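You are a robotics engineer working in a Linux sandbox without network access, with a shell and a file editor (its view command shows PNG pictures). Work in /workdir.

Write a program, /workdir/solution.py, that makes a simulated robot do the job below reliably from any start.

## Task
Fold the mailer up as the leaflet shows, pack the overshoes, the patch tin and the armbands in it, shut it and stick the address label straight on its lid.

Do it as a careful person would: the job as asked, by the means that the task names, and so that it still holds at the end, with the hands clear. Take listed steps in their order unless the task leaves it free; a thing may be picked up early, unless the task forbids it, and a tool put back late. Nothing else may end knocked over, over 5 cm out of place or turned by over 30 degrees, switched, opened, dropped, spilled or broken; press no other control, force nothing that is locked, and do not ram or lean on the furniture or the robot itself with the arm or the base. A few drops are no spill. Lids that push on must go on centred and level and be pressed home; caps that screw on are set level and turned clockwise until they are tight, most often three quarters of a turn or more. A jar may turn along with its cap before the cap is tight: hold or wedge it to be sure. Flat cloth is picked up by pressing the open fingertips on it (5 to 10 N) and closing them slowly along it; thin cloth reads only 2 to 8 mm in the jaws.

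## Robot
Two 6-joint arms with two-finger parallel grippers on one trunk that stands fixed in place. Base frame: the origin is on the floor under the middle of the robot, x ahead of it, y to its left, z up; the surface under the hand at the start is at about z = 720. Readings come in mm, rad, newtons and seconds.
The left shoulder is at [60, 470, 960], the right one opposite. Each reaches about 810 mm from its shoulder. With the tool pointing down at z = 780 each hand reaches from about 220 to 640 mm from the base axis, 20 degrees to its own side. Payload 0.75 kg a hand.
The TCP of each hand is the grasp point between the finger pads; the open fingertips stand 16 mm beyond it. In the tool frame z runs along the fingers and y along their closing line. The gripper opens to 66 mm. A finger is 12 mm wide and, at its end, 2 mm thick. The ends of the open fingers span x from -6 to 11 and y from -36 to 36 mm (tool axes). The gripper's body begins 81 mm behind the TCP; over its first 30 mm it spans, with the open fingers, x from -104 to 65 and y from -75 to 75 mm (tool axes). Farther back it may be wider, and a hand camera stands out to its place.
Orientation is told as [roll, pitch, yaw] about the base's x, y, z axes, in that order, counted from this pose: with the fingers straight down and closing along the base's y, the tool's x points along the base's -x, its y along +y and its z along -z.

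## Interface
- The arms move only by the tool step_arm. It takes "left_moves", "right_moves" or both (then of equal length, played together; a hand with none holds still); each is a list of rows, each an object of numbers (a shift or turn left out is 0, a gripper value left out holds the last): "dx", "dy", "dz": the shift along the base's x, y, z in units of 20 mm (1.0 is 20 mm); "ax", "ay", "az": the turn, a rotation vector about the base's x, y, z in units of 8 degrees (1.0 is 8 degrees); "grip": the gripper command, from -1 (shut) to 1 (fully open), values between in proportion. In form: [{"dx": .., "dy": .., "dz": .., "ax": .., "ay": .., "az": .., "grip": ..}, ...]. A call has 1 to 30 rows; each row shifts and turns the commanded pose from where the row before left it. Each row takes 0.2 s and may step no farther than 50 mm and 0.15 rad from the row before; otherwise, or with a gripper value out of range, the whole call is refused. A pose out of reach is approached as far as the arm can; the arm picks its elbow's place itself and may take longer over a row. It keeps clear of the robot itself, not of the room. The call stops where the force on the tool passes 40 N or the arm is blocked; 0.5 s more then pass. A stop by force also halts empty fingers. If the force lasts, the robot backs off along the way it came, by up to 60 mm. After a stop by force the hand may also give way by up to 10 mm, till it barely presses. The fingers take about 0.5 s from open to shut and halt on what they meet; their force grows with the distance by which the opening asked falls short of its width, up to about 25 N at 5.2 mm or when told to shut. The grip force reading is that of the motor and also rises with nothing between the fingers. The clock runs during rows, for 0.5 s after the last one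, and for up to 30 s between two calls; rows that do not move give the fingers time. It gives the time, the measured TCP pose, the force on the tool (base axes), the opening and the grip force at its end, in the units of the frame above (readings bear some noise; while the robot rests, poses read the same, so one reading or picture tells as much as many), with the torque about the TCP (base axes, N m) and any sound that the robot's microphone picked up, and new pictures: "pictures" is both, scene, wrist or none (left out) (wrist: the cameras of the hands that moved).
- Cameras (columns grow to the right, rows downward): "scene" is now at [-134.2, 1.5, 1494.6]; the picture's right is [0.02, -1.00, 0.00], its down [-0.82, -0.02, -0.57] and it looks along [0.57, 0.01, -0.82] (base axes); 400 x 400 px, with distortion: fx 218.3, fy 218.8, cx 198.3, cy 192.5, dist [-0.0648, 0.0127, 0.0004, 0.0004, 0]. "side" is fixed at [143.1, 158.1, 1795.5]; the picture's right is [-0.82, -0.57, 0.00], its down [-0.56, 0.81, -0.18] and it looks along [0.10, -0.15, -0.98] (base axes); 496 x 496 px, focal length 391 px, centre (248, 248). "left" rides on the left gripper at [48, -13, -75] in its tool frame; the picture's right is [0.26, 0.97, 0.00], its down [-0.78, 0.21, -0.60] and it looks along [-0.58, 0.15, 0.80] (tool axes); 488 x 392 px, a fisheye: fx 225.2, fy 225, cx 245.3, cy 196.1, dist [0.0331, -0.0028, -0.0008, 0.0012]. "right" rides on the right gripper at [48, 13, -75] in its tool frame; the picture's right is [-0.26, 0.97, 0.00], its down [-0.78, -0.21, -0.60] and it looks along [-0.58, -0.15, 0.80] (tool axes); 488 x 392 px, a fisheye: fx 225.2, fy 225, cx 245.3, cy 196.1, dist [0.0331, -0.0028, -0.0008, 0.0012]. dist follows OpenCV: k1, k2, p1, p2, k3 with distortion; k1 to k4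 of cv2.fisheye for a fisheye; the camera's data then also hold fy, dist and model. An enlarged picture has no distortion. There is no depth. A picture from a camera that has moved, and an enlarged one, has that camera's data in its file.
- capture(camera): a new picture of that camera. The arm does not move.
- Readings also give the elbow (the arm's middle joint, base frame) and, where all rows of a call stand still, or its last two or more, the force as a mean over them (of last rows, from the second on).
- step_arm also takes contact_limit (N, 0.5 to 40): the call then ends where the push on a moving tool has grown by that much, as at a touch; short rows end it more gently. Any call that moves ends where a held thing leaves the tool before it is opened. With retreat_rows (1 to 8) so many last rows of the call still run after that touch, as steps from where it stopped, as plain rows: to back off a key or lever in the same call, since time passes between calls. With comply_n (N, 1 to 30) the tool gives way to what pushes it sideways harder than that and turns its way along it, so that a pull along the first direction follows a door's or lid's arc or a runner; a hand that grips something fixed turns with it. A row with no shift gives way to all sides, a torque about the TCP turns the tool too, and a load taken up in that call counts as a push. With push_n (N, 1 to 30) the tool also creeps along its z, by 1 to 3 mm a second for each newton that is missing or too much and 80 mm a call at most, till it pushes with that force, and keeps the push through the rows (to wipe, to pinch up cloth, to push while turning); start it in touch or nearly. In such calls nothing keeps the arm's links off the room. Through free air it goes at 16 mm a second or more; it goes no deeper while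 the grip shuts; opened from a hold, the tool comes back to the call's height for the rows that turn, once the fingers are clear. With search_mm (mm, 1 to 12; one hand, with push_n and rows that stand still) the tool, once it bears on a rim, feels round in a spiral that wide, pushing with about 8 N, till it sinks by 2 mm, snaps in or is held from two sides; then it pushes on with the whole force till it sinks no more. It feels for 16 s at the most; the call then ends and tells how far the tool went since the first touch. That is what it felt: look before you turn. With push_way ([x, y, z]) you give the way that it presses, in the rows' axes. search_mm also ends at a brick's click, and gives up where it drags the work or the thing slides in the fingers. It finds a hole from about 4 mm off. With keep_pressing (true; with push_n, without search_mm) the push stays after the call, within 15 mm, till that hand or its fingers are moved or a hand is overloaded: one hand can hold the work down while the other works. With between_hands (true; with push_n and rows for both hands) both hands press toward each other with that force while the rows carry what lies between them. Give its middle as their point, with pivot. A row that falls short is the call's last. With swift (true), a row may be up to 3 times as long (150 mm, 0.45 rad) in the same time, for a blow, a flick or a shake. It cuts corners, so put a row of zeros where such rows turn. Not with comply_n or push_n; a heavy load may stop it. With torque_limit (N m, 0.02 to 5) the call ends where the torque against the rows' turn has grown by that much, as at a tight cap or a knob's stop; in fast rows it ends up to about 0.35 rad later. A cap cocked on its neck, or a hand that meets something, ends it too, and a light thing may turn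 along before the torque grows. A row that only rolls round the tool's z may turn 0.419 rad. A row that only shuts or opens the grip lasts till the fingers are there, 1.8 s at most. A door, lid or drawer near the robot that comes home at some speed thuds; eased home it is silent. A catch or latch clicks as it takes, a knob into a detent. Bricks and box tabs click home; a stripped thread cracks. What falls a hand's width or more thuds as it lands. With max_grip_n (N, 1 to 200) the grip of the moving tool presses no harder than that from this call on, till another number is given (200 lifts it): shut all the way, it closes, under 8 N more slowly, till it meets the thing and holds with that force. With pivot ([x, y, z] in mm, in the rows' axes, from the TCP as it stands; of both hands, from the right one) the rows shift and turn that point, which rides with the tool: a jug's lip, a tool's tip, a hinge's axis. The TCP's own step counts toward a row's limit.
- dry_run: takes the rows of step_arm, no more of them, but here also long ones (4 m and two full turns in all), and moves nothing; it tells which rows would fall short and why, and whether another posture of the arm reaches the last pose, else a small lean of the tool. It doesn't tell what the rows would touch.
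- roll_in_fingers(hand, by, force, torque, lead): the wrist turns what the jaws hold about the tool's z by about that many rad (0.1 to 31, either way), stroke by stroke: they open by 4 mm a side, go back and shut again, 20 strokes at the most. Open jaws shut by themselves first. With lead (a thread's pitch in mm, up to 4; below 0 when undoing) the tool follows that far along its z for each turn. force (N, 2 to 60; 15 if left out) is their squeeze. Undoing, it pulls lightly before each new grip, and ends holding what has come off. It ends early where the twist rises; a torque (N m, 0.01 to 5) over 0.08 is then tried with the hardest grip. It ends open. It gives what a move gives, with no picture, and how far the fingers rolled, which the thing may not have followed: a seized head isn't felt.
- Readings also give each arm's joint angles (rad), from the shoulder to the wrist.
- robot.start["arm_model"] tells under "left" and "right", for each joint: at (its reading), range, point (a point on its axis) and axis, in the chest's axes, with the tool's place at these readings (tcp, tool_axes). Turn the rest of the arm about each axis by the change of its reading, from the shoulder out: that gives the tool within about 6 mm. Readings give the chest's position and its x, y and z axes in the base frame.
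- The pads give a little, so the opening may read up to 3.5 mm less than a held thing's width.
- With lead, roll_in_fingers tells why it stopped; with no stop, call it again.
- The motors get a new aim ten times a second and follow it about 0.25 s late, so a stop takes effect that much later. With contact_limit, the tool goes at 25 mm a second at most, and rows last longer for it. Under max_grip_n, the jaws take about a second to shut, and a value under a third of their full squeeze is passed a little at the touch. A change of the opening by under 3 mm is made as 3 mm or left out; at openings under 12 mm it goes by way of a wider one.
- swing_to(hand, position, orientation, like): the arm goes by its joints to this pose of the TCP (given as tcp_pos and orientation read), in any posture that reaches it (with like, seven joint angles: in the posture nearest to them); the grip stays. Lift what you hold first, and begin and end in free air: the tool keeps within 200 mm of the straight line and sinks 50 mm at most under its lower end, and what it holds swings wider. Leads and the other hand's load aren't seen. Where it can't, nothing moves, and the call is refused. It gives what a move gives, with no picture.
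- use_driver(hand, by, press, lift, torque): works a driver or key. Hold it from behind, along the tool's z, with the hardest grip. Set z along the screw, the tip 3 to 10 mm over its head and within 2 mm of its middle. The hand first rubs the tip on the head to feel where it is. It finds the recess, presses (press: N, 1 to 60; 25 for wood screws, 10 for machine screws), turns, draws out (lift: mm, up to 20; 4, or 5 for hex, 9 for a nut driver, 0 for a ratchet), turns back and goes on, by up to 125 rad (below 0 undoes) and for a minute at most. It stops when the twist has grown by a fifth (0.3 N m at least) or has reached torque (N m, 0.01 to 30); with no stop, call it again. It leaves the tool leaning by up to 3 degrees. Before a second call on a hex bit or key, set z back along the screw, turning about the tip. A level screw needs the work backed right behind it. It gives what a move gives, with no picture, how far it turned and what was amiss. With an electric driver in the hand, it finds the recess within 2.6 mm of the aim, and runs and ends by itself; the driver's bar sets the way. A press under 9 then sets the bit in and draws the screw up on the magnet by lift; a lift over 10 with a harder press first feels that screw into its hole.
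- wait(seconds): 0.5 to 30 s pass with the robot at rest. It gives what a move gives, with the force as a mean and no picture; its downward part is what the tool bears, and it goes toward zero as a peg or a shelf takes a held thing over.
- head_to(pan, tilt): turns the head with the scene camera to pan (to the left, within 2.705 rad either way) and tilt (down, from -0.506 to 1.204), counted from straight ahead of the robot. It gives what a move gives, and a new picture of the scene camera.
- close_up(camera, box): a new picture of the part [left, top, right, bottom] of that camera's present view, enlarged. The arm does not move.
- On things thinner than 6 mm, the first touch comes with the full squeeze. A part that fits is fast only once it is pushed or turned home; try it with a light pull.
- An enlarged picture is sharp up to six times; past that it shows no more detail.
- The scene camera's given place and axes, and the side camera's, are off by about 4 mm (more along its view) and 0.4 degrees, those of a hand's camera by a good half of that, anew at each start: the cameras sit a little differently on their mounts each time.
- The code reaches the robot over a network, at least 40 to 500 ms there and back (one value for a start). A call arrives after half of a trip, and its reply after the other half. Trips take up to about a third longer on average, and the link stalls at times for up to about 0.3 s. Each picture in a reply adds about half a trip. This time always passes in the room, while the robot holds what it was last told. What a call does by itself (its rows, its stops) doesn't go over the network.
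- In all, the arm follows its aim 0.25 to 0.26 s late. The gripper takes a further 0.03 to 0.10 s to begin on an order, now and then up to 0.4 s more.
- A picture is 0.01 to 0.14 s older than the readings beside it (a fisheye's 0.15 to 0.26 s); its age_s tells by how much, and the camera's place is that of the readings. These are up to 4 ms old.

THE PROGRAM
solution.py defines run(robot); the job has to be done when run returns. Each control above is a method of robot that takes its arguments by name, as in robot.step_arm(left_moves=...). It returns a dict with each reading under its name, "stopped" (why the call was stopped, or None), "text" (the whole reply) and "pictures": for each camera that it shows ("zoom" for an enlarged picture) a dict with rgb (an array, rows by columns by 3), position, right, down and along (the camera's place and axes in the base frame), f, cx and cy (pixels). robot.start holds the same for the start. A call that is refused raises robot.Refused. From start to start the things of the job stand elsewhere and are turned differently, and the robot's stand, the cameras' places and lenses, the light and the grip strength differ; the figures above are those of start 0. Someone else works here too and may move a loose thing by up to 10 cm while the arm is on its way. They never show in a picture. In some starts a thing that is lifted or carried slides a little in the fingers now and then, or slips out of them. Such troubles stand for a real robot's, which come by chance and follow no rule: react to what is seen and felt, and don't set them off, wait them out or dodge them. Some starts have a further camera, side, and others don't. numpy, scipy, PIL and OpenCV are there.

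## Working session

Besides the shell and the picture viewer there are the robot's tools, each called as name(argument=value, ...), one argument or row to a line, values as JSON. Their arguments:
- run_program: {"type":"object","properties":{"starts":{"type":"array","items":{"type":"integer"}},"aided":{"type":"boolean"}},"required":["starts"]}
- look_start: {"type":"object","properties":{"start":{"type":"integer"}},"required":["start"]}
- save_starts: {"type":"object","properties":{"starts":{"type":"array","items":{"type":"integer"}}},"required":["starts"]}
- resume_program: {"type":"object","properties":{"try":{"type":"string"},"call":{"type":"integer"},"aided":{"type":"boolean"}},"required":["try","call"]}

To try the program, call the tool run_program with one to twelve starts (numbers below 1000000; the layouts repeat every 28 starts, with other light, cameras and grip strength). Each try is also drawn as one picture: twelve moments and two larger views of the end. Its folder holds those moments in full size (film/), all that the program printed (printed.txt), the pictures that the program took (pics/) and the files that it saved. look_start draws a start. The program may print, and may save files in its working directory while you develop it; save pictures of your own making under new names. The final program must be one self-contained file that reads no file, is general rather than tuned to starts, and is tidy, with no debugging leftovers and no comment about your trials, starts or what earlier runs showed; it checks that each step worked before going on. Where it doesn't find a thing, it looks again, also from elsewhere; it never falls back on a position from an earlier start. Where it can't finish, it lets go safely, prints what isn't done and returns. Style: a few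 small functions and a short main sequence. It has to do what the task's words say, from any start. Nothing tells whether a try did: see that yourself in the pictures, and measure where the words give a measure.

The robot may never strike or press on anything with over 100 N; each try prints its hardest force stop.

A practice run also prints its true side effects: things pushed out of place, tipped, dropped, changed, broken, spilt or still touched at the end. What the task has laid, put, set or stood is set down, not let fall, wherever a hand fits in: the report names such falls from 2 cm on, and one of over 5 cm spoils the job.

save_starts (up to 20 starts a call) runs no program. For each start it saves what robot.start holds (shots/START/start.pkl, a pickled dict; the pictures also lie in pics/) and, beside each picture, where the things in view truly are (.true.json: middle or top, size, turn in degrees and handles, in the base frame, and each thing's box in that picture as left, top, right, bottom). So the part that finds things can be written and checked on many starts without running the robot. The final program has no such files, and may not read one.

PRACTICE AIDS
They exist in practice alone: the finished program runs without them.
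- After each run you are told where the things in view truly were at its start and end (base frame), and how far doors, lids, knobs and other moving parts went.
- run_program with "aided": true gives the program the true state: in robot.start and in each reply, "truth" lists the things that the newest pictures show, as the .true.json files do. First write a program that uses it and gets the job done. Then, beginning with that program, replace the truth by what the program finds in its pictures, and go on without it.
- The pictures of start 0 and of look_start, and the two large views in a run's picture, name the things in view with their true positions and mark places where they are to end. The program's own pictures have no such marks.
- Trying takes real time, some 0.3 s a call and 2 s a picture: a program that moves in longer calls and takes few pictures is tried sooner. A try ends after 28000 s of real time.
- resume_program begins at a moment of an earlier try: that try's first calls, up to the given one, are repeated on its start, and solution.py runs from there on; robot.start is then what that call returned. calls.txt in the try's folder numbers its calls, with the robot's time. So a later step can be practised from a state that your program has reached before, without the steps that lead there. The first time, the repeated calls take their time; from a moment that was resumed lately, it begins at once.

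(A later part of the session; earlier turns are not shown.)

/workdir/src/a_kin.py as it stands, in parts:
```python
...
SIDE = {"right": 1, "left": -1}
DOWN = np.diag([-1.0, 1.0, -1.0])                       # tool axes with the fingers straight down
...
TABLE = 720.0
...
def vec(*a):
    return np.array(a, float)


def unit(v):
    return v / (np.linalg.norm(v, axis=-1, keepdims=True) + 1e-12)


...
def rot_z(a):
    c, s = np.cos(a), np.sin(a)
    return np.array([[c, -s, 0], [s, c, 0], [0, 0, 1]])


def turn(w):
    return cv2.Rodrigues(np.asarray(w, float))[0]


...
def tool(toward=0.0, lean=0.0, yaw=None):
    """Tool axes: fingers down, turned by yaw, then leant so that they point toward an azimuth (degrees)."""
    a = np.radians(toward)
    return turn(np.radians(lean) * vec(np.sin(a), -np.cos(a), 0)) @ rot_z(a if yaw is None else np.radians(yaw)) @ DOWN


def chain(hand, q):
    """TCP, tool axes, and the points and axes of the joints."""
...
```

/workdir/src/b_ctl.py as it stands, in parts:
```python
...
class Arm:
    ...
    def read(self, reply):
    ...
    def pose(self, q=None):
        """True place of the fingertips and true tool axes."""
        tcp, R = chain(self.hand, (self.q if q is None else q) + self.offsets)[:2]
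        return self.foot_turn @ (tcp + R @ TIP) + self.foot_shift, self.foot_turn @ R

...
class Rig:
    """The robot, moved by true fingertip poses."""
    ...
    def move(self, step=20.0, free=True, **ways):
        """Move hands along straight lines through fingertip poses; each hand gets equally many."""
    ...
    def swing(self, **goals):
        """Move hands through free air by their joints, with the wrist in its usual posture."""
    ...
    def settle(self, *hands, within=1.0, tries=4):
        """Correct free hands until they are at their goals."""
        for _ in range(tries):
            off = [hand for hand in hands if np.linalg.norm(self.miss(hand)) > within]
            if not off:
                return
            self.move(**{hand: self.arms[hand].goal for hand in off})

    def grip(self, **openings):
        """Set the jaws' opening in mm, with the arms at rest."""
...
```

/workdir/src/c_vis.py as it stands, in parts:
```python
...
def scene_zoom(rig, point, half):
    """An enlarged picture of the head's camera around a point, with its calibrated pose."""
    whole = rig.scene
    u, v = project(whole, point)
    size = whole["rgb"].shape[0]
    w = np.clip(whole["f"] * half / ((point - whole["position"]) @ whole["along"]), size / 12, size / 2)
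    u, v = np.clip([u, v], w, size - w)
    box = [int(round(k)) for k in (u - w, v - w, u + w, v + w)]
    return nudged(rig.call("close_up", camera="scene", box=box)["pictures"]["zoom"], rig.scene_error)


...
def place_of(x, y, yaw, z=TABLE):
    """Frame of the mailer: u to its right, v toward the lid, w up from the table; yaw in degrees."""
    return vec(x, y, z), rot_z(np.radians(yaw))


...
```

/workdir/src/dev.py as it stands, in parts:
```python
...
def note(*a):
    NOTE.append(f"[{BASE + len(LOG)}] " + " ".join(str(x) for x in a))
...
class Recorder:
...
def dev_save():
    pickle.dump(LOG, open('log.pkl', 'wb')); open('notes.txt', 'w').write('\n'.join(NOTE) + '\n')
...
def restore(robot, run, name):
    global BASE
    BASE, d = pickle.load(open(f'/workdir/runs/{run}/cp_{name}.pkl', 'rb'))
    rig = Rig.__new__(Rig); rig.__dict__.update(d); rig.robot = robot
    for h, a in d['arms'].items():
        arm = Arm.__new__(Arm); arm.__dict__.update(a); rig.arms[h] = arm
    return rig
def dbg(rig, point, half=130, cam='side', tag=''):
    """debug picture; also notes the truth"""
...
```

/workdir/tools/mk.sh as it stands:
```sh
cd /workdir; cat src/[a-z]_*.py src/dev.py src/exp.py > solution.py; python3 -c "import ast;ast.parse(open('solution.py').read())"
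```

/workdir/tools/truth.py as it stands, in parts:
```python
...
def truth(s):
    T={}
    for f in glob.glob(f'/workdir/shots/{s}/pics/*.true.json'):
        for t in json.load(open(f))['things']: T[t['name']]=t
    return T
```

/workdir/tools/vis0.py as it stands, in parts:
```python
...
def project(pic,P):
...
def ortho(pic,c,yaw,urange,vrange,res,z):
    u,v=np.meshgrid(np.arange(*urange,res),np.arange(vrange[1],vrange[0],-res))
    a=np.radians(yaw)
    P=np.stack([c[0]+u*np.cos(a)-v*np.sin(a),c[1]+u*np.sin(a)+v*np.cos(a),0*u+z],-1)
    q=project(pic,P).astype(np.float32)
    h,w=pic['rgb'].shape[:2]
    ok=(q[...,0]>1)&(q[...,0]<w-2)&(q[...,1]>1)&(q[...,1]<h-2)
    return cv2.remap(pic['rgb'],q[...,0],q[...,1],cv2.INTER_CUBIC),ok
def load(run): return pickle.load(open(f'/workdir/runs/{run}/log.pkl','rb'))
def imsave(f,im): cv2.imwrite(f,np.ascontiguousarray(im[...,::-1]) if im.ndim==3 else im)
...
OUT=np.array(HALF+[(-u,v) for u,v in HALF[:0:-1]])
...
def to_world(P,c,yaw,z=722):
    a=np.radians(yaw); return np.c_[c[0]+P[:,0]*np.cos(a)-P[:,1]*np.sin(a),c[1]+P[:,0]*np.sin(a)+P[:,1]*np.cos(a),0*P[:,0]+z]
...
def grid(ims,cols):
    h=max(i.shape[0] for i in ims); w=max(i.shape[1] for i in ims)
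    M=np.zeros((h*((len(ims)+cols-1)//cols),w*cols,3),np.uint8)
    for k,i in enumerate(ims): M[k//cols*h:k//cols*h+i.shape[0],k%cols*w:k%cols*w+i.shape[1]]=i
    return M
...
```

```bash
cd /workdir
cat > /tmp/lay.py <<'E'
import sys; sys.path.insert(0,'/workdir/tools')
from vis0 import *; from truth import truth
ims=[]
for s in range(28):
    st=pickle.load(open(f'/workdir/shots/{s}/start.pkl','rb')); T=truth(s)
    im,ok=ortho(st['pictures']['side'],(400,0),-90,(-640,640),(-330,380),3.2,721)
    im=im.copy()
    px=lambda P:np.c_[(640-P[:,1])/3.2,(780-P[:,0])/3.2].round().astype(np.int32)
    m=T['mailer']; cv2.polylines(im,[px(to_world(OUT,m['centre'],m['yaw']))],True,(0,255,255),1)
    cv2.line(im,(0,int(600/3.2)),(400,int(600/3.2)),(255,0,0))
    cv2.line(im,(0,int(160/3.2)),(400,int(160/3.2)),(0,0,255))
    cv2.putText(im,str(s),(3,14),0,0.5,(255,255,0))
    ims.append(im)
imsave('/tmp/m.png',grid(ims,4))
E
python3 /tmp/lay.py
```

```text
(no output)
```

View /tmp/m.png

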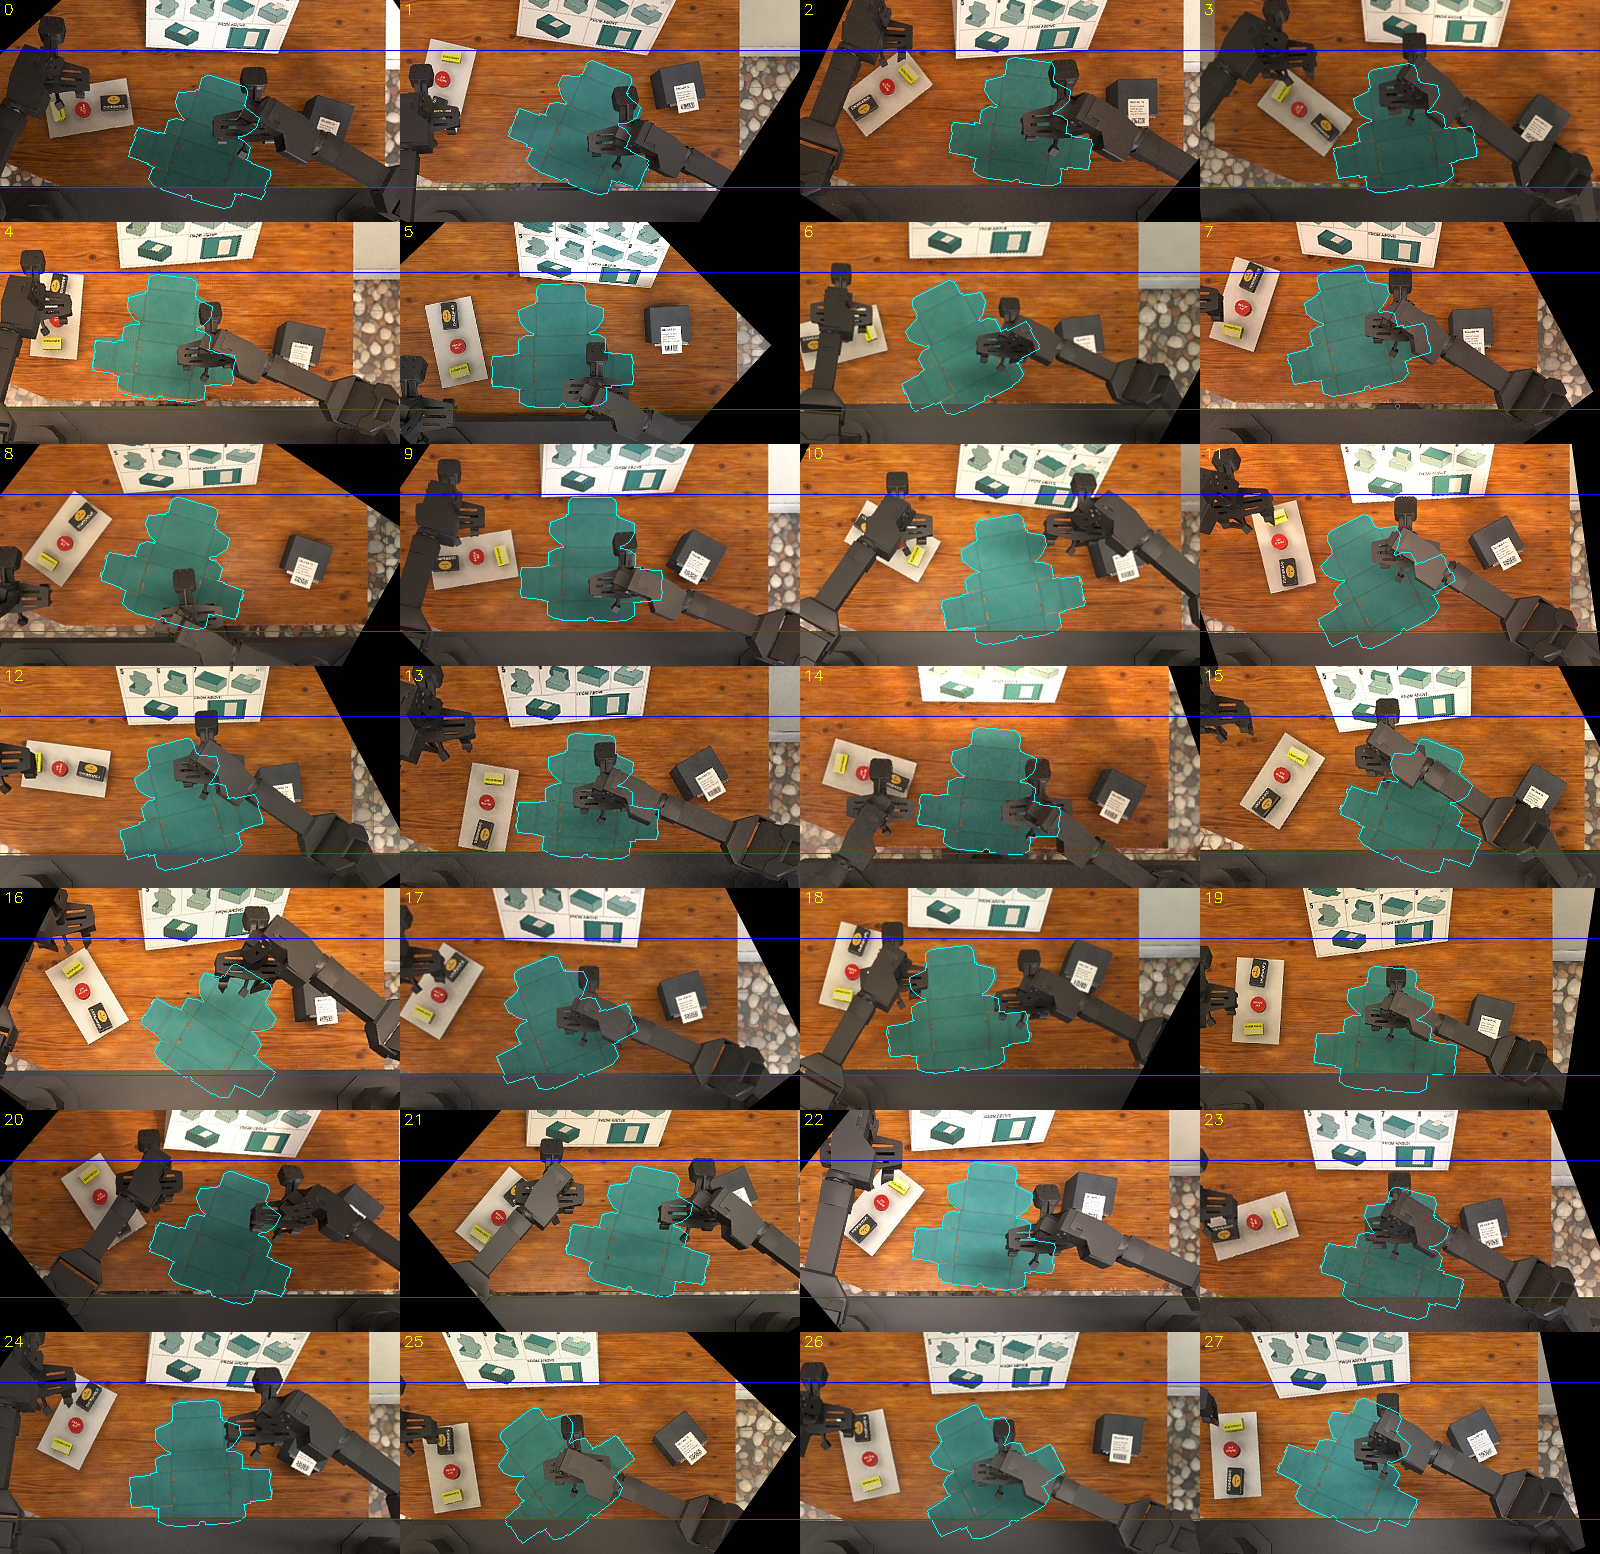

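```bash
cd /workdir && cat >> src/dev.py <<'E'
def true_state(rig, tag=None, half=150):
    """box pose (calibrated frame) and hinge angles from the truth of a side zoom"""
    r = dbg(rig, vec(*rig.blank[:2], 760), half, tag=tag or '')
    T = {t['name']: t for t in r['truth']}
    piv = {'mailer': (0, 0), 'mailer front wall': (0, -54), 'mailer back wall': (0, 54), 'mailer left outer wall': (-93.3, 0), 'mailer right outer wall': (93.3, 0)}
    have = [n for n in piv if n in T]
    if 'mailer' in T:
        m = T['mailer']
        f = lambda x: np.r_[np.concatenate([(rot_z(np.radians(x[2]))[:2, :2] @ piv[n] + x[:2] - np.array(T[n].get('pivot', T[n]['centre'])[:2])) for n in have]), x[2] - m['yaw']]
        x = least_squares(f, np.r_[m['centre'][:2], m['yaw']]).x
        if not hasattr(rig, 'true_off'): rig.true_off = rig.blank - x; note('true_off', rig.true_off)
        rig.blank = x + rig.true_off
    return {n[7:]: t['now'] for n, t in T.items() if 'now' in t}
E
cat > src/exp.py <<'E'
def finger(p, R, gap, which):
    return p - R @ vec(0, which * gap / 2, 0), R
def run(robot):
    robot=Recorder(robot); rig=restore(robot,'008_start9','cal')
    try:
        true_state(rig)
        def P(*a):
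            at,R=place_of(*rig.blank); return at+R@vec(*a)
        def U(p):
            at,R=place_of(*rig.blank); return R.T@(p-at)
        G=40
        rig.grip(left=G,right=0)
        Rr=tool(80,25,90)
        F=lambda u,z,lean: finger(P(u,80,z),tool(-90,lean,0),G,1)
        rig.swing(right=(P(20,82,60),Rr),left=F(-150,60,10))
        rig.move(right=(P(20,82,10),Rr)); rig.settle('right')
        rig.move(right=(P(20,82,-6),Rr),free=False,step=5)
        true_state(rig)
        def rep(tag,h='left'):
            a=rig.arms[h]; p,Rt=a.pose(); p=p+Rt@vec(0,G/2,0)
            note(tag,U(p),a.force); true_state(rig,'     ')
        lean=10
        rig.move(left=F(-146,10,lean)); rig.settle('left')
        rig.move(left=F(-146,-2,lean),free=False,step=5)
        rig.move(left=F(-134,-1,lean),free=False,step=5)
        A=lambda t,r=44: F(-90-r*np.cos(np.radians(t)),1.5+r*np.sin(np.radians(t)),lean)
        rig.move(left=[A(t) for t in range(5,71,5)],free=False,step=5); rep(70)
        rig.move(left=A(70,65),free=False); rep('rel')
        rig.move(left=F(-160,40,30)); rig.grip(left=0); G=0
        rig.move(left=F(-160,8,45))
        rig.move(left=[F(-125,8,45),F(-100,25,35),F(-75,28,30),F(-60,20,20),F(-52,7,20)],free=False,step=6); rep('over')
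        rig.move(left=[F(-95,35,35),F(-135,35,20)],free=False,step=10); rep('rel')
        rig.move(left=[F(-135,70,0),F(-70,70,0),F(-70,35,0)])
        for u,z in((-100,38),(-112,32),(-122,20),(-128,9),(-128,2)):
            rig.move(left=F(u,z,0),free=False,step=6); rep(f'back {u},{z}')
            rig.move(left=[F(-100,40,0),F(-75,40,0)],free=False,step=10); rep('rel')
        rig.move(left=F(-150,80,30),right=(P(20,82,60),Rr))
    except Exception: traceback.print_exc()
    finally: dev_save()
E
sh tools/mk.sh
```

```text
(no output)
```

resume_program(
  try="008_start9",
  call=51,
  aided=true,
)

```text
start 9: the program ran to its end; ended at 121 s after 28 calls; force stops 1, the hardest at 40 N; side effects: mailer back is still touched; picture: runs/012_start9/film.png
truly, at the start (base frame, mm): mailer middle [333.0, 29.0, 721.0], turned -91.0 degrees; overshoes middle [394.0, 490.0, 737.0], turned 93.0 degrees; mailer inside top [337.0, 29.0, 723.0], turned -91.0 degrees; patch tin middle [415.0, 392.0, 737.0], turned 9.0 degrees; armbands middle [418.0, 314.0, 737.0], turned 14.0 degrees; address label middle [368.0, -263.0, 795.0], turned -118.0 degrees; mailer front wall middle [247.0, 30.0, 721.0], turned to 0.0 degrees (shut 90.0, open 0.0); mailer right front ear middle [247.0, -83.0, 721.0], turned to -0.0 degrees (shut 90.0, open 0.0); small order board middle [408.0, 406.0, 724.0], turned 9.0 degrees; mailer right outer wall middle [331.0, -96.0, 721.0], turned to -0.0 degrees (shut 90.0, open 0.0); mailer back wall middle [418.0, 29.0, 721.0], turned to -0.0 degrees (shut 90.0, open 0.0); mailer left front ear middle [250.0, 144.0, 721.0], turned to -0.0 degrees (shut 90.0, open 0.0); mailer left outer wall middle [334.0, 154.0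, 721.0], turned to -0.0 degrees (shut 90.0, open 0.0); mailer right wall top middle [331.0, -130.0, 721.0], turned to 0.0 degrees (shut 90.0, open 0.0); mailer right back ear middle [416.0, -85.0, 721.0], turned to 0.0 degrees (shut 90.0, open 0.0); mailer left wall top middle [334.0, 189.0, 721.0], turned to 0.0 degrees (shut 90.0, open 0.0)
truly, at the end (base frame, mm): mailer middle [343.0, 21.0, 722.0], turned -89.0 degrees; overshoes middle [394.0, 490.0, 737.0], turned 93.0 degrees; mailer inside top [347.0, 21.0, 723.0], turned -89.0 degrees; patch tin middle [415.0, 392.0, 737.0], turned 9.0 degrees; armbands middle [416.0, 276.0, 737.0], turned 14.0 degrees; address label middle [368.0, -263.0, 795.0], turned -118.0 degrees; mailer back wall middle [429.0, 23.0, 721.0], turned to 0.1 degrees (shut 90.0, open 0.0); mailer left back ear middle [425.0, 137.0, 723.0], turned to 2.5 degrees (shut 90.0, open 0.0); mailer lid middle [512.0, 25.0, 722.0], turned to 0.1 degrees (shut 90.0, open 0.0); mailer right back ear middle [429.0, -91.0, 722.0], turned to 0.2 degrees (shut 90.0, open 0.0); mailer left lid wing middle [510.0, 130.0, 722.0], turned to 0.1 degrees (shut 90.0, open 0.0); mailer left outer wall middle [340.0, 146.0, 722.0], turned to 0.1 degrees (shut 90.0, open 0.0); mailer right lid wing middle [515.0, -80.0, 722.0], turned to 0.1 degrees (shut 90.0, open 0.0); mailer left wall top middle [340.0, 181.0, 722.0], turned to -0.0 degrees (shut 90.0, open 0.0); mailer right outer wall middle [346.0, -104.0, 722.0], turned to 0.0 degrees (shut 90.0, open 0.0); mailer left inner wall middle [339.0, 215.0, 722.0], turned to -0.0 degrees (shut 90.0, open 0.0)
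truly, parts that move: mailer front wall turns from 90 (shut) to 0 (open) degrees: 0 at the start, 0 to 0 on the way, 0 at the end; mailer right front ear turns from 90 (shut) to 0 (open) degrees: -0 at the start, -0 to -0 on the way, -0 at the end; mailer right outer wall turns from 90 (shut) to 0 (open) degrees: -0 at the start, -0 to 0.1 on the way, 0 at the end; mailer back wall turns from 90 (shut) to 0 (open) degrees: -0 at the start, -0 to 0.1 on the way, 0.1 at the end; mailer left front ear turns from 90 (shut) to 0 (open) degrees: -0 at the start, -0 to -0 on the way, -0 at the end; mailer left outer wall turns from 90 (shut) to 0 (open) degrees: -0 at the start, -0 to 0.1 on the way, 0.1 at the end; mailer right wall top turns from 90 (shut) to 0 (open) degrees: 0 at the start, 0 to 0 on the way, 0 at the end; mailer right back ear turns from 90 (shut) to 0 (open) degrees: 0 at the start, 0 to 0.2 on the way, 0.2 at the end
Traceback (most recent call last):
  File "solution.py", line 637, in run
    rig.move(left=[F(-135,70,0),F(-70,70,0),F(-70,35,0)])
    ~~~~~~~~^^^^^^^^^^^^^^^^^^^^^^^^^^^^^^^^^^^^^^^^^^^^^
  File "solution.py", line 222, in move
    reply = self.play(paths)
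  File "solution.py", line 203, in play
    raise Trouble("the arm was stopped: " + str(reply["stopped"] or "out of reach"))
<run_path>.Trouble: the arm was stopped: stopped in row 9 (left hand): the force on the tool passed its limit at 40 N (the readings are from after the stop) (hand on the other arm); the commanded pose is now the measured one
```

```bash
cd /workdir && cat runs/$(ls runs | tail -1)/notes.txt
```

```text
[52]  mailer@[333.0, 29.0, 721.0],-91.0,0
[52] true_off [-2.9  2.   0.5]
[60]  mailer@[333.0, 31.0, 722.0],-91.0,0
[68] 70 [-106.2   82.3   40.7] [-12.1  11.5   2.2]
[69]       Lbaea=2 mailer@[335.0, 31.0, 722.0],-91.0,0
[70] rel [-113.8   80.4   59.3] [ 11.5 -10.1  -6. ]
[71]       Lbaea=2 mailer@[335.0, 31.0, 722.0],-91.0,0
[75] over [-54.5  78.9   2.9] [-11.2  12.1   9.6]
[76]       Lbaea=2 mailer@[335.0, 32.0, 722.0],-91.0,0
[77] rel [-134.9   80.4   31.4] [-2.6  2.4 -8.1]
[78]       Lbaea=2 mailer@[335.0, 32.0, 721.0],-91.0,0
[79]   TEXT ['stops so far: 1, the hardest at 40 N', 'stopped in row 9 (left hand): the force on the tool passed its limit at 40 N (the readings are from after the stop) (hand on the other arm); the commanded pose is now the measured one'] stopped in row 9 (left hand): the force on the tool passed its limit at 40 N (the readings are from after the stop) (hand on the other arm); the commanded pose is now the measured one
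```

```bash
cd /workdir && python3 - <<'E'
import sys; sys.path.insert(0,'tools')
from vis0 import *
exec(open('src/a_kin.py').read())
L=load('004_start0')
ims=[]
def boxpts(lo,hi):
    c=np.array([[x,y,z] for x in (lo[0],hi[0]) for y in (lo[1],hi[1]) for z in (lo[2],hi[2])],float)
    E=[(0,1),(2,3),(4,5),(6,7),(0,2),(1,3),(4,6),(5,7),(0,4),(1,5),(2,6),(3,7)]
    return c,E
B=[((-22,-75,-111),(22,75,-81)),((-104,-22,-125),(-55,22,-81)),((-55,-15,-150),(-20,15,-100)),((36,0,-88),(65,26,-62)),((20,5,-110),(60,21,-85)),((-25,-35,-170),(25,35,-111)),((-25,-28,-230),(25,28,-170))]
last=None
for e in L:
    r=e[2]
    if 'right_tcp_pos' in r: last=r
    for k,p in r.get('pictures',{}).items():
        if k=='zoom' and last is not None:
            R=Rotation.from_euler('xyz',last['right_orientation']).as_matrix()@DOWN; t=np.array(last['right_tcp_pos'])
            im=cv2.resize(p['rgb'],(600,600)); s=600/p['rgb'].shape[0]
            for lo,hi in B:
                c,E=boxpts(lo,hi); q=(project(p,c@R.T+t)*s).astype(int)
                for a,b in E: cv2.line(im,tuple(map(int,q[a])),tuple(map(int,q[b])),(255,255,0),1)
            ims.append(im)
print(len(ims)); imsave('/tmp/m.png',grid([ims[i] for i in (0,2,3,5,6,8) if i<len(ims)],3))
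E
```

```text
15
```

View /tmp/m.png

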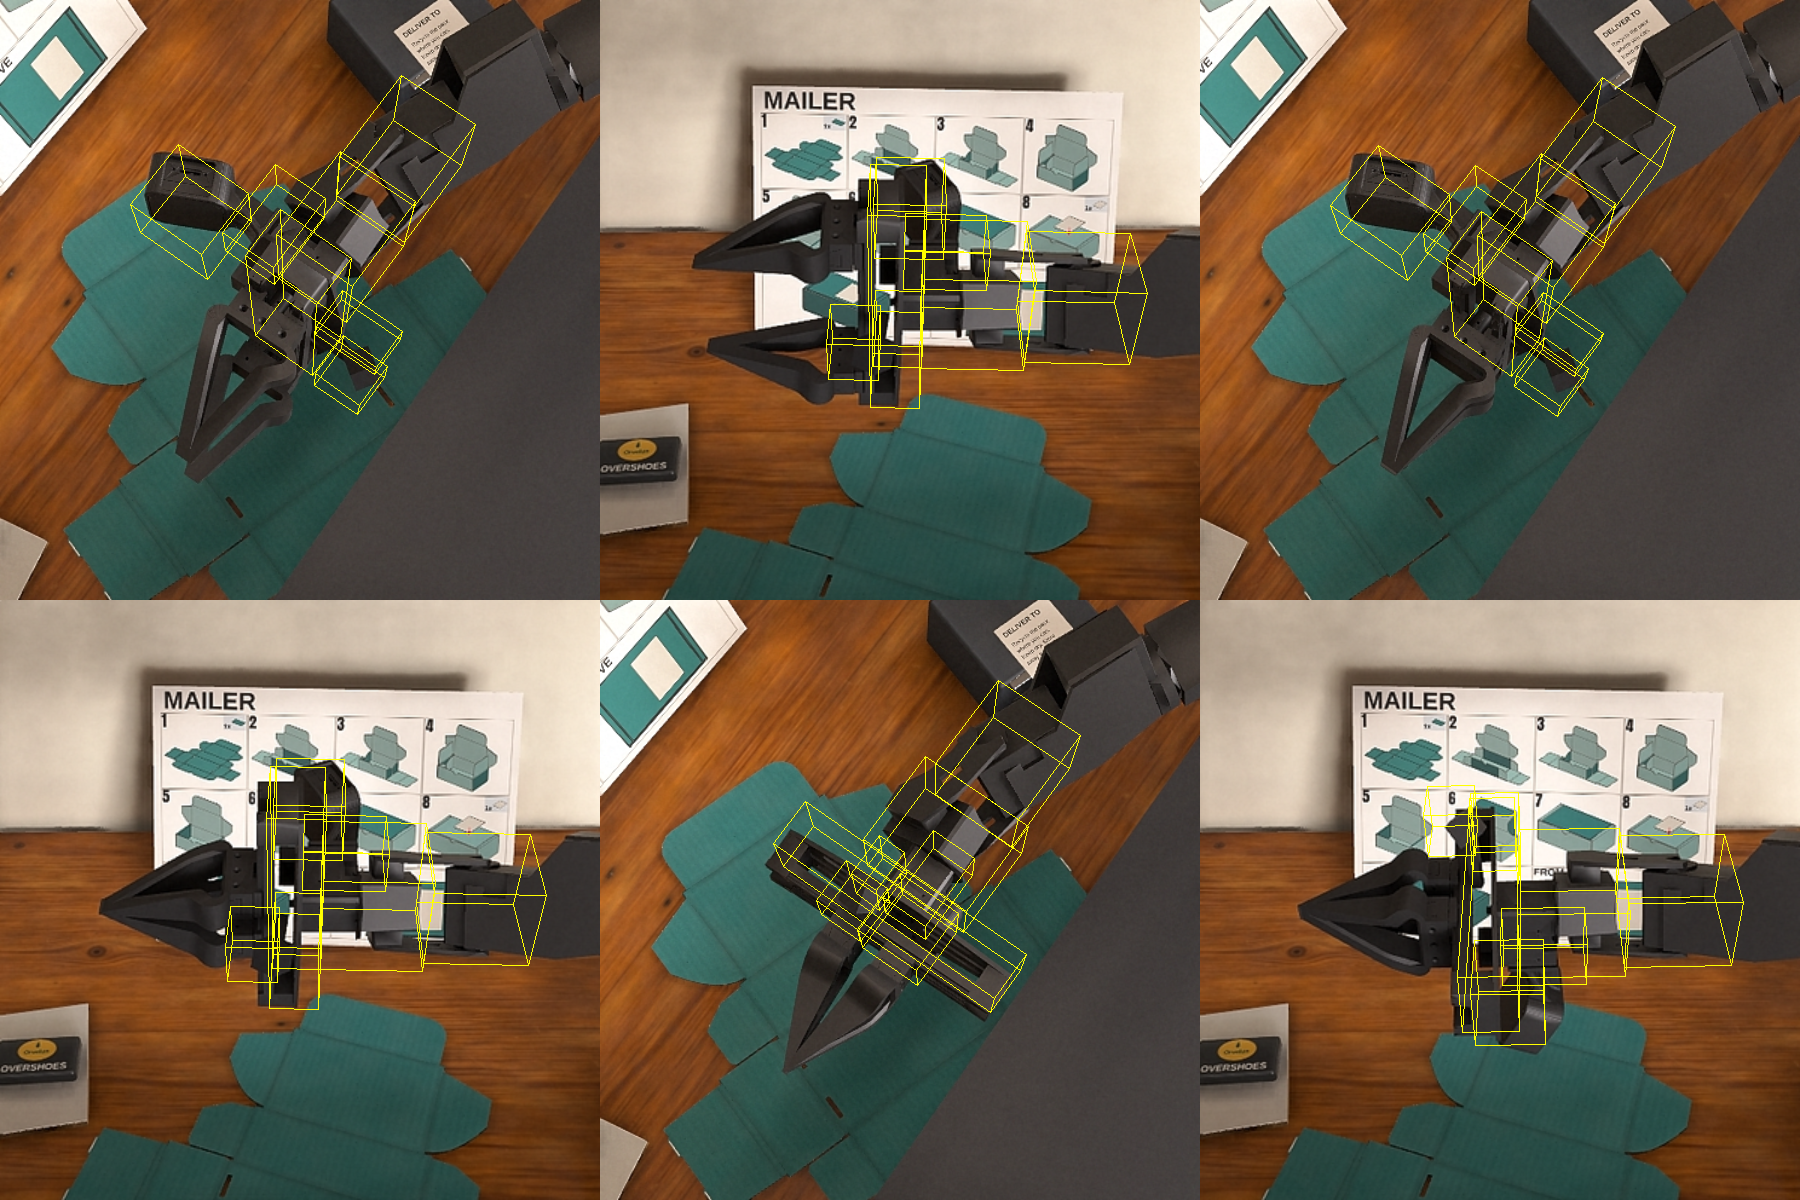

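```bash
cd /workdir && cat > src/d_box.py <<'E'
# ---------------------------------------------------------------- the mailer's panels

MID = 1.5       # height of the card's middle above the table


def both_halves(half):
    return half + [(-u, v) for u, v in half[::-1]]


def make_panels():
    """Each panel: its parent, a point on its crease, the crease's axis, and its outline as it lies flat."""
    panels = {
        "base": (None, (0, 0), (1, 0), both_halves([(93.3, -54), (93.3, 54)])),
        "front": ("base", (0, -54), (-1, 0), both_halves([(5.2, -107.1), (9.1, -111.1), (11.2, -116.7), (90, -116.7), (90, -54)])),
        "back": ("base", (0, 54), (1, 0), both_halves([(90, 54), (90, 117)])),
        "lid": ("back", (0, 117), (1, 0), both_halves([(82.3, 117), (82.3, 221.5)])),
        "flap": ("lid", (0, 221.5), (1, 0), both_halves([(77.2, 221.5), (77.1, 256.7), (75.6, 263.9), (71.7, 270.1), (64, 276), (55.8, 277.8)]))}
    ear = [(90, 57), (135.5, 57), (139.3, 61.1), (139.3, 98.7), (114.8, 113), (90, 114.7)]
    sides = {
        "front ear": ("front", 90, [(u, -v) for u, v in ear]),
        "back ear": ("back", 90, ear),
        "wing": ("lid", 82.3, [(82.3, 119), (90.5, 120.6), (99.4, 124.3), (108, 130), (118.2, 139.8), (127.6, 151.5), (135.6, 164),
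                               (135.5, 195.5), (82.3, 214.7)]),
        "outer": ("base", 93.3, [(93.3, -55.4), (156.6, -55.4), (156.6, 55.4), (93.3, 55.4)]),
        "top": ("outer", 156.6, [(156.6, -51.2), (163.2, -51), (163.2, 51), (156.6, 51.2)]),
        "inner": ("top", 163.2, [(163.2, -51), (223.5, -48), (223.5, 48), (163.2, 51)])}
    for hand, s in SIDE.items():
        for name, (parent, u, outline) in sides.items():
            panels[f"{hand} {name}"] = (parent if parent in panels else f"{hand} {parent}", (s * u, 0), (0, -s),
                                        [(s * a, b) for a, b in outline])
    return panels


PANELS = make_panels()


def panel_poses(place, angles):
    """For each panel, the frame that takes its flat coordinates (w = 0 on the card's middle) into the room."""
    poses = {"base": (place[0] + place[1] @ vec(0, 0, MID), place[1])}
    for name, (parent, point, axis, _) in PANELS.items():
        if parent:
            p, R = poses[parent]
            fold = turn(np.radians(angles.get(name, 0.0)) * vec(*axis, 0))
            poses[name] = p + R @ (vec(*point, 0) - fold @ vec(*point, 0)), R @ fold
    return poses


E
cat >> src/dev.py <<'E'
TRUE_NAMES = {'front wall': 'front', 'back wall': 'back', 'lid': 'lid', 'tuck flap': 'flap'}
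for _h in SIDE:
    for _a, _b in (('front ear',) * 2, ('back ear',) * 2, ('lid wing', 'wing'), ('outer wall', 'outer'), ('wall top', 'top'), ('inner wall', 'inner')):
        TRUE_NAMES[f'{_h} {_a}'] = f'{_h} {_b}'
PARTS = {'rail': ((-26, -75, -127), (19, 75, -95)), 'd405': ((-112, -23, -152), (-58, 23, -100)), 'mount': ((-58, -15, -166), (-24, 15, -116)),
         'fish': ((33, -24, -104), (61, 24, -80)), 'stalk': ((16, -21, -126), (56, 21, -101)), 'motor': ((-32, -37, -186), (24, 37, -127)), 'wrist': ((-38, -36, -250), (30, 36, -186))}
def _surf(lo, hi, d=12):
    g = np.stack(np.meshgrid(*[np.linspace(a, b, max(2, int((b - a) / d) + 1)) for a, b in zip(lo, hi)], indexing='ij'), -1).reshape(-1, 3)
    return g[((g == lo) | (g == hi)).any(1)]
PART_PTS = {k: _surf(*v) for k, v in PARTS.items()}
def finger_pts(gap, s):
    out = []
    for d in list(np.arange(0, 71, 3.5)) + [82, 95]:
        e = min(d, 68)
        for x in np.linspace(-4.85 - .36 * e, 4.85 + .2 * e, 4):
            for y in (min(.1 * d, 7), 2.5 + .42 * e): out.append((x, s * (gap / 2 + y), -d))
    return np.array(out)
def box_dist(P, lo, hi):
    q = np.abs(P - (np.array(lo) + hi) / 2) - (np.array(hi) - lo) / 2
    return np.linalg.norm(np.maximum(q, 0), axis=-1) + np.minimum(q.max(-1), 0)
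def poly_dist(P, poly):
    A = np.array(poly, float); B = np.roll(A, -1, 0); d = B - A
    w = P[:, None, :2] - A; t = np.clip((w * d).sum(-1) / (d * d).sum(-1), 0, 1)
    e = np.linalg.norm(w - t[..., None] * d, axis=-1).min(1)
    cross = ((A[:, 1] > P[:, None, 1]) != (B[:, 1] > P[:, None, 1])) & (P[:, None, 0] < A[:, 0] + w[..., 1] * d[:, 0] / (d[:, 1] + 1e-9))
    return np.hypot(np.where(cross.sum(1) % 2, 0, e), np.maximum(np.abs(P[:, 2]) - 1.5, 0))
def clearances(poses, gaps, qs=None, panels=None, things=(), fingers=False):
    """poses: hand -> fingertip pose. Returns sorted list of (distance, what)"""
    out = []; W = {}
    for h, (p, R) in poses.items():
        W[h] = {k: v @ R.T + p for k, v in PART_PTS.items()}
        W[h]['finger'] = np.vstack([finger_pts(gaps[h], s) for s in (1, -1)]) @ R.T + p
        if qs and qs.get(h) is not None:
            pts = chain(h, qs[h])[2]; d = unit(pts[3] - pts[2]); a = unit(np.cross(d, [0, 0, 1])); b = np.cross(d, a)
            W[h]['fore'] = np.array([pts[2] + t * (pts[3] - pts[2]) + 36 * (i * a + j * b) for t in np.linspace(0, 1, 16) for i, j in ((1, 0), (-1, 0), (0, 1), (0, -1), (.8, .8), (-.8, .8), (.8, -.8), (-.8, -.8))])
    for h in poses:
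        for k, P in W[h].items():
            if k != 'finger': out.append((P[:, 2].min() - TABLE, f'{h} {k}-table'))
            out.append((box_dist(P, (-400, -700, 800), (182, 700, 835)).min(), f'{h} {k}-deck'))
            for n, c, size, yaw in things:
                out.append((box_dist((P - c) @ rot_z(np.radians(yaw)), -np.array(size) / 2, np.array(size) / 2).min(), f'{h} {k}-{n}'))
            if panels and (fingers or k != 'finger'):
                for n, (p, R) in panels.items():
                    out.append((poly_dist((P - p) @ R, PANELS[n][3]).min(), f'{h} {k}-{n}'))
            for o, (p, R) in poses.items():
                if o != h:
                    L = (P - p) @ R
                    for k2, (lo, hi) in PARTS.items(): out.append((box_dist(L, lo, hi).min(), f'{h} {k}-{o} {k2}'))
    if len(poses) == 2:
        out.append((np.linalg.norm(W['left']['finger'][::3, None] - W['right']['finger'][None, ::3], axis=-1).min(), 'finger-finger'))
    return sorted(out)
def true_things(T):
    out = []
    for t in T:
        if t['name'] in ('overshoes', 'patch tin', 'armbands', 'small order board', 'label feeder'): out.append((t['name'], np.array(t['centre']), t['size'], t['yaw']))
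    return out
_play = Rig.play
def _checked(self, paths, **args):
    worst = {}
    n = len(next(iter(paths.values())))
    for k in sorted(set(list(range(0, n, 2)) + [n - 1])):
        qs = {h: paths[h][k] if h in paths else a.q for h, a in self.arms.items()}
        for d, w in clearances({h: a.pose(qs[h]) for h, a in self.arms.items()}, {h: a.opening for h, a in self.arms.items()}, qs, things=list(getattr(self, 'true_things', {}).values()))[:3]:
            if d < 6 and not ('finger-' in w and w.split('-')[1] in ('overshoes', 'patch tin', 'armbands', 'small order board')): worst[w] = min(worst.get(w, 99), round(d))
    if worst: note('  CLEARANCE', worst)
    return _play(self, paths, **args)
if globals().get('CHECK', True): Rig.play = _checked
E
python3 - <<'E'
s=open('/workdir/src/dev.py').read()
s=s.replace("    return {n[7:]: t['now'] for n, t in T.items() if 'now' in t}","    rig.true_things = getattr(rig, 'true_things', {}) | {t[0]: t for t in true_things(r['truth'])}\n    rig.true = getattr(rig, 'true', {}) | {TRUE_NAMES[n[7:]]: t['now'] for n, t in T.items() if 'now' in t}\n    return rig.true")
open('/workdir/src/dev.py','w').write(s)
E
cat > src/exp.py <<'E'
def finger(p, R, gap, which):
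    return p - R @ vec(0, which * gap / 2, 0), R
def run(robot):
    robot=Recorder(robot); rig=restore(robot,'008_start9','cal')
    try:
        true_state(rig,half=600);true_state(rig)
        def P(*a):
            at,R=place_of(*rig.blank); return at+R@vec(*a)
        def U(p):
            at,R=place_of(*rig.blank); return R.T@(p-at)
        G=40
        rig.grip(left=G,right=0)
        Rr=tool(80,30,90)
        F=lambda u,z,lean: finger(P(u,80,z),tool(-90,lean,0),G,1)
        rig.swing(right=(P(60,82,60),Rr),left=F(-150,60,10))
        rig.move(right=(P(60,82,10),Rr)); rig.settle('right')
        rig.move(right=(P(60,82,-6),Rr),free=False,step=5)
        true_state(rig)
        def rep(tag,h='left'):
            a=rig.arms[h]; p,Rt=a.pose(); p=p+Rt@vec(0,G/2,0)
            note(tag,U(p),a.force); true_state(rig,'     ')
        lean=15
        rig.move(left=F(-146,10,lean)); rig.settle('left')
        rig.move(left=F(-146,-2,lean),free=False,step=5)
        A=lambda t,r=42: F(-90-r*np.cos(np.radians(t)),1.5+r*np.sin(np.radians(t)),lean)
        for k in range(2):
            rig.move(left=F(-132,-1,lean),free=False,step=5); rep('in')
            rig.move(left=[A(t) for t in range(5,36,5)],free=False,step=5); rep(35)
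            rig.move(left=[F(-146,25,lean),F(-146,-2,lean)],free=False,step=8); rep('rel')
        rig.move(left=F(-150,10,25)); rig.grip(left=0); G=0
        rig.move(left=[F(-150,3,30),F(-130,3,30),F(-100,25,30),F(-75,28,30),F(-60,20,20),F(-52,7,20)],free=False,step=6); rep('over')
        rig.move(left=[F(-95,35,30),F(-135,35,20)],free=False,step=10); rep('rel')
        rig.move(left=[F(-135,70,5),F(-70,70,5),F(-70,35,5)])
        for u,z in((-100,38),(-112,32),(-122,20),(-128,9),(-128,2)):
            rig.move(left=F(u,z,5),free=False,step=6); rep(f'back {u},{z}')
            rig.move(left=[F(-100,40,5),F(-75,40,5)],free=False,step=10); rep('rel')
        rig.move(left=F(-150,80,30),right=(P(60,82,60),Rr))
    except Exception: traceback.print_exc()
    finally: dev_save()
E
sh tools/mk.sh
```

```text
(no output)
```

resume_program(
  try="008_start9",
  call=51,
  aided=true,
)

```text
start 9: the program ran to its end; ended at 155 s after 57 calls; force stops 0; side effects: none; picture: runs/013_start9/film.png
truly, at the start (base frame, mm): mailer middle [333.0, 29.0, 721.0], turned -91.0 degrees; overshoes middle [394.0, 490.0, 737.0], turned 93.0 degrees; mailer inside top [337.0, 29.0, 723.0], turned -91.0 degrees; patch tin middle [415.0, 392.0, 737.0], turned 9.0 degrees; armbands middle [418.0, 314.0, 737.0], turned 14.0 degrees; address label middle [368.0, -263.0, 795.0], turned -118.0 degrees; mailer front wall middle [247.0, 30.0, 721.0], turned to 0.0 degrees (shut 90.0, open 0.0); mailer right front ear middle [247.0, -83.0, 721.0], turned to -0.0 degrees (shut 90.0, open 0.0); small order board middle [408.0, 406.0, 724.0], turned 9.0 degrees; mailer right outer wall middle [331.0, -96.0, 721.0], turned to -0.0 degrees (shut 90.0, open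 0.0); mailer back wall middle [418.0, 29.0, 721.0], turned to -0.0 degrees (shut 90.0, open 0.0); mailer left front ear middle [250.0, 144.0, 721.0], turned to -0.0 degrees (shut 90.0, open 0.0); mailer left outer wall middle [334.0, 154.0, 721.0], turned to -0.0 degrees (shut 90.0, open 0.0); mailer right wall top middle [331.0, -130.0, 721.0], turned to 0.0 degrees (shut 90.0, open 0.0); mailer right back ear middle [416.0, -85.0, 721.0], turned to 0.0 degrees (shut 90.0, open 0.0); mailer left wall top middle [334.0, 189.0, 721.0], turned to 0.0 degrees (shut 90.0, open 0.0)
truly, at the end (base frame, mm): mailer middle [340.0, 30.0, 722.0], turned -92.0 degrees; overshoes middle [394.0, 490.0, 737.0], turned 93.0 degrees; mailer inside top [344.0, 30.0, 723.0], turned -92.0 degrees; patch tin middle [415.0, 392.0, 737.0], turned 9.0 degrees; armbands middle [418.0, 314.0, 737.0], turned 14.0 degrees; address label middle [368.0, -263.0, 795.0], turned -118.0 degrees; mailer right back ear middle [419.0, -87.0, 722.0], turned to 0.1 degrees (shut 90.0, open 0.0); mailer left back ear middle [429.0, 137.0, 734.0], turned to 30.3 degrees (shut 90.0, open 0.0); mailer back wall middle [426.0, 26.0, 721.0], turned to 0.0 degrees (shut 90.0, open 0.0); mailer right lid wing middle [505.0, -82.0, 722.0], turned to 0.1 degrees (shut 90.0, open 0.0); mailer lid middle [509.0, 23.0, 722.0], turned to 0.0 degrees (shut 90.0, open 0.0); mailer right outer wall middle [335.0, -95.0, 722.0], turned to 0.0 degrees (shut 90.0, open 0.0); mailer left wall top middle [347.0, 190.0, 722.0], turned to -0.0 degrees (shut 90.0, open 0.0); mailer left inner wall middle [348.0, 224.0, 722.0], turned to -0.0 degrees (shut 90.0, open 0.0); mailer left outer wall middle [345.0, 155.0, 722.0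], turned to 0.0 degrees (shut 90.0, open 0.0); mailer left lid wing middle [514.0, 128.0, 722.0], turned to 0.1 degrees (shut 90.0, open 0.0)
truly, parts that move: mailer front wall turns from 90 (shut) to 0 (open) degrees: 0 at the start, 0 to 0 on the way, 0 at the end; mailer right front ear turns from 90 (shut) to 0 (open) degrees: -0 at the start, -0 to -0 on the way, -0 at the end; mailer right outer wall turns from 90 (shut) to 0 (open) degrees: -0 at the start, -0 to -0 on the way, 0 at the end; mailer back wall turns from 90 (shut) to 0 (open) degrees: -0 at the start, -0 to -0 on the way, 0 at the end; mailer left front ear turns from 90 (shut) to 0 (open) degrees: -0 at the start, -0 to -0 on the way, -0 at the end; mailer left outer wall turns from 90 (shut) to 0 (open) degrees: -0 at the start, -0 to 0.1 on the way, 0 at the end; mailer right wall top turns from 90 (shut) to 0 (open) degrees: 0 at the start, 0 to 0 on the way, -0 at the end; mailer right back ear turns from 90 (shut) to 0 (open) degrees: 0 at the start, 0 to 0.1 on the way, 0.1 at the end
```

```bash
cd /workdir && cat runs/$(ls runs | tail -1)/notes.txt
```

```text
[52]  mailer@[333.0, 29.0, 721.0],-91.0,0
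[52] true_off [-2.9  2.   0.5]
[53]  mailer@[333.0, 29.0, 721.0],-91.0,0
[62]  mailer@[335.0, 32.0, 722.0],-90.0,0
[69] in [-138.7   81.2    0.2] [-15.3  16.3  10.1]
[70]       mailer@[336.0, 33.0, 722.0],-90.0,0
[71] 35 [-131.8   81.3   24.9] [-4.5  9.6 -5.6]
[72]       Lbaea=30 mailer@[336.0, 33.0, 722.0],-91.0,0
[73] rel [-143.9   81.8   -0.1] [-5.6  3.6  5.3]
[74]       Lbaea=10 mailer@[337.0, 34.0, 722.0],-91.0,0
[75] in [-135.7   82.5    0.1] [-15.3  13.5   8. ]
[76]       Lbaea=9 mailer@[337.0, 34.0, 722.0],-91.0,0
[77] 35 [-126.5   81.6   25. ] [-2.8  3.6 -8.1]
[78]       Lbaea=40 mailer@[337.0, 34.0, 722.0],-91.0,0
[79] rel [-145.1   81.6    0.1] [-10.4   8.2   8.1]
[80]       Lbaea=16 mailer@[337.0, 34.0, 722.0],-91.0,0
[83] over [-54.3  79.3   6.7] [-10.6  12.3   8.5]
[84]       Lbaea=172 mailer@[343.0, 30.0, 722.0],-92.0,0
[85] rel [-137.2   77.    34.4] [10.2 -6.9 -8. ]
[86]       Lbaea=90 mailer@[343.0, 30.0, 722.0],-92.0,0
[88] back -100,38 [-98.9  82.8  36. ] [ 14.2 -11.4  -6. ]
[89]       Lbaea=68 mailer@[343.0, 30.0, 722.0],-92.0,0
[90] rel [-74.4  82.7  39.9] [-12.9  13.    1.5]
[91]       Lbaea=70 mailer@[343.0, 30.0, 722.0],-92.0,0
[92] back -112,32 [-110.9   81.    31.7] [ 12.4 -11.3  -6.1]
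[93]       Lbaea=50 mailer@[343.0, 30.0, 722.0],-92.0,0
[94] rel [-74.7  83.8  40.7] [-12.8  11.4   3.6]
[95]       Lbaea=70 mailer@[343.0, 30.0, 722.0],-92.0,0
[96] back -122,20 [-120.3   81.5   19.5] [ 13.  -11.6  -6.1]
[97]       Lbaea=26 mailer@[343.0, 31.0, 722.0],-92.0,0
[98] rel [-74.4  81.6  40.1] [-13.5  12.6   2.7]
[99]       Lbaea=58 mailer@[343.0, 31.0, 722.0],-92.0,0
[100] back -128,9 [-126.6   82.2    8.5] [ 12.1 -11.8  -5.5]
[101]       Lbaea=8 mailer@[343.0, 31.0, 722.0],-92.0,0
[102] rel [-75.3  82.7  39.1] [-13.2  12.5   2.2]
[103]       Lbaea=39 mailer@[343.0, 31.0, 722.0],-92.0,0
[104] back -128,2 [-126.1   80.5    2.6] [ 4.2 -4.2 -3.7]
[105]       mailer@[343.0, 31.0, 722.0],-92.0,0
[106] rel [-74.3  83.8  39.9] [-12.9  12.5   2.3]
[107]       Lbaea=30 mailer@[343.0, 31.0, 722.0],-92.0,0
```

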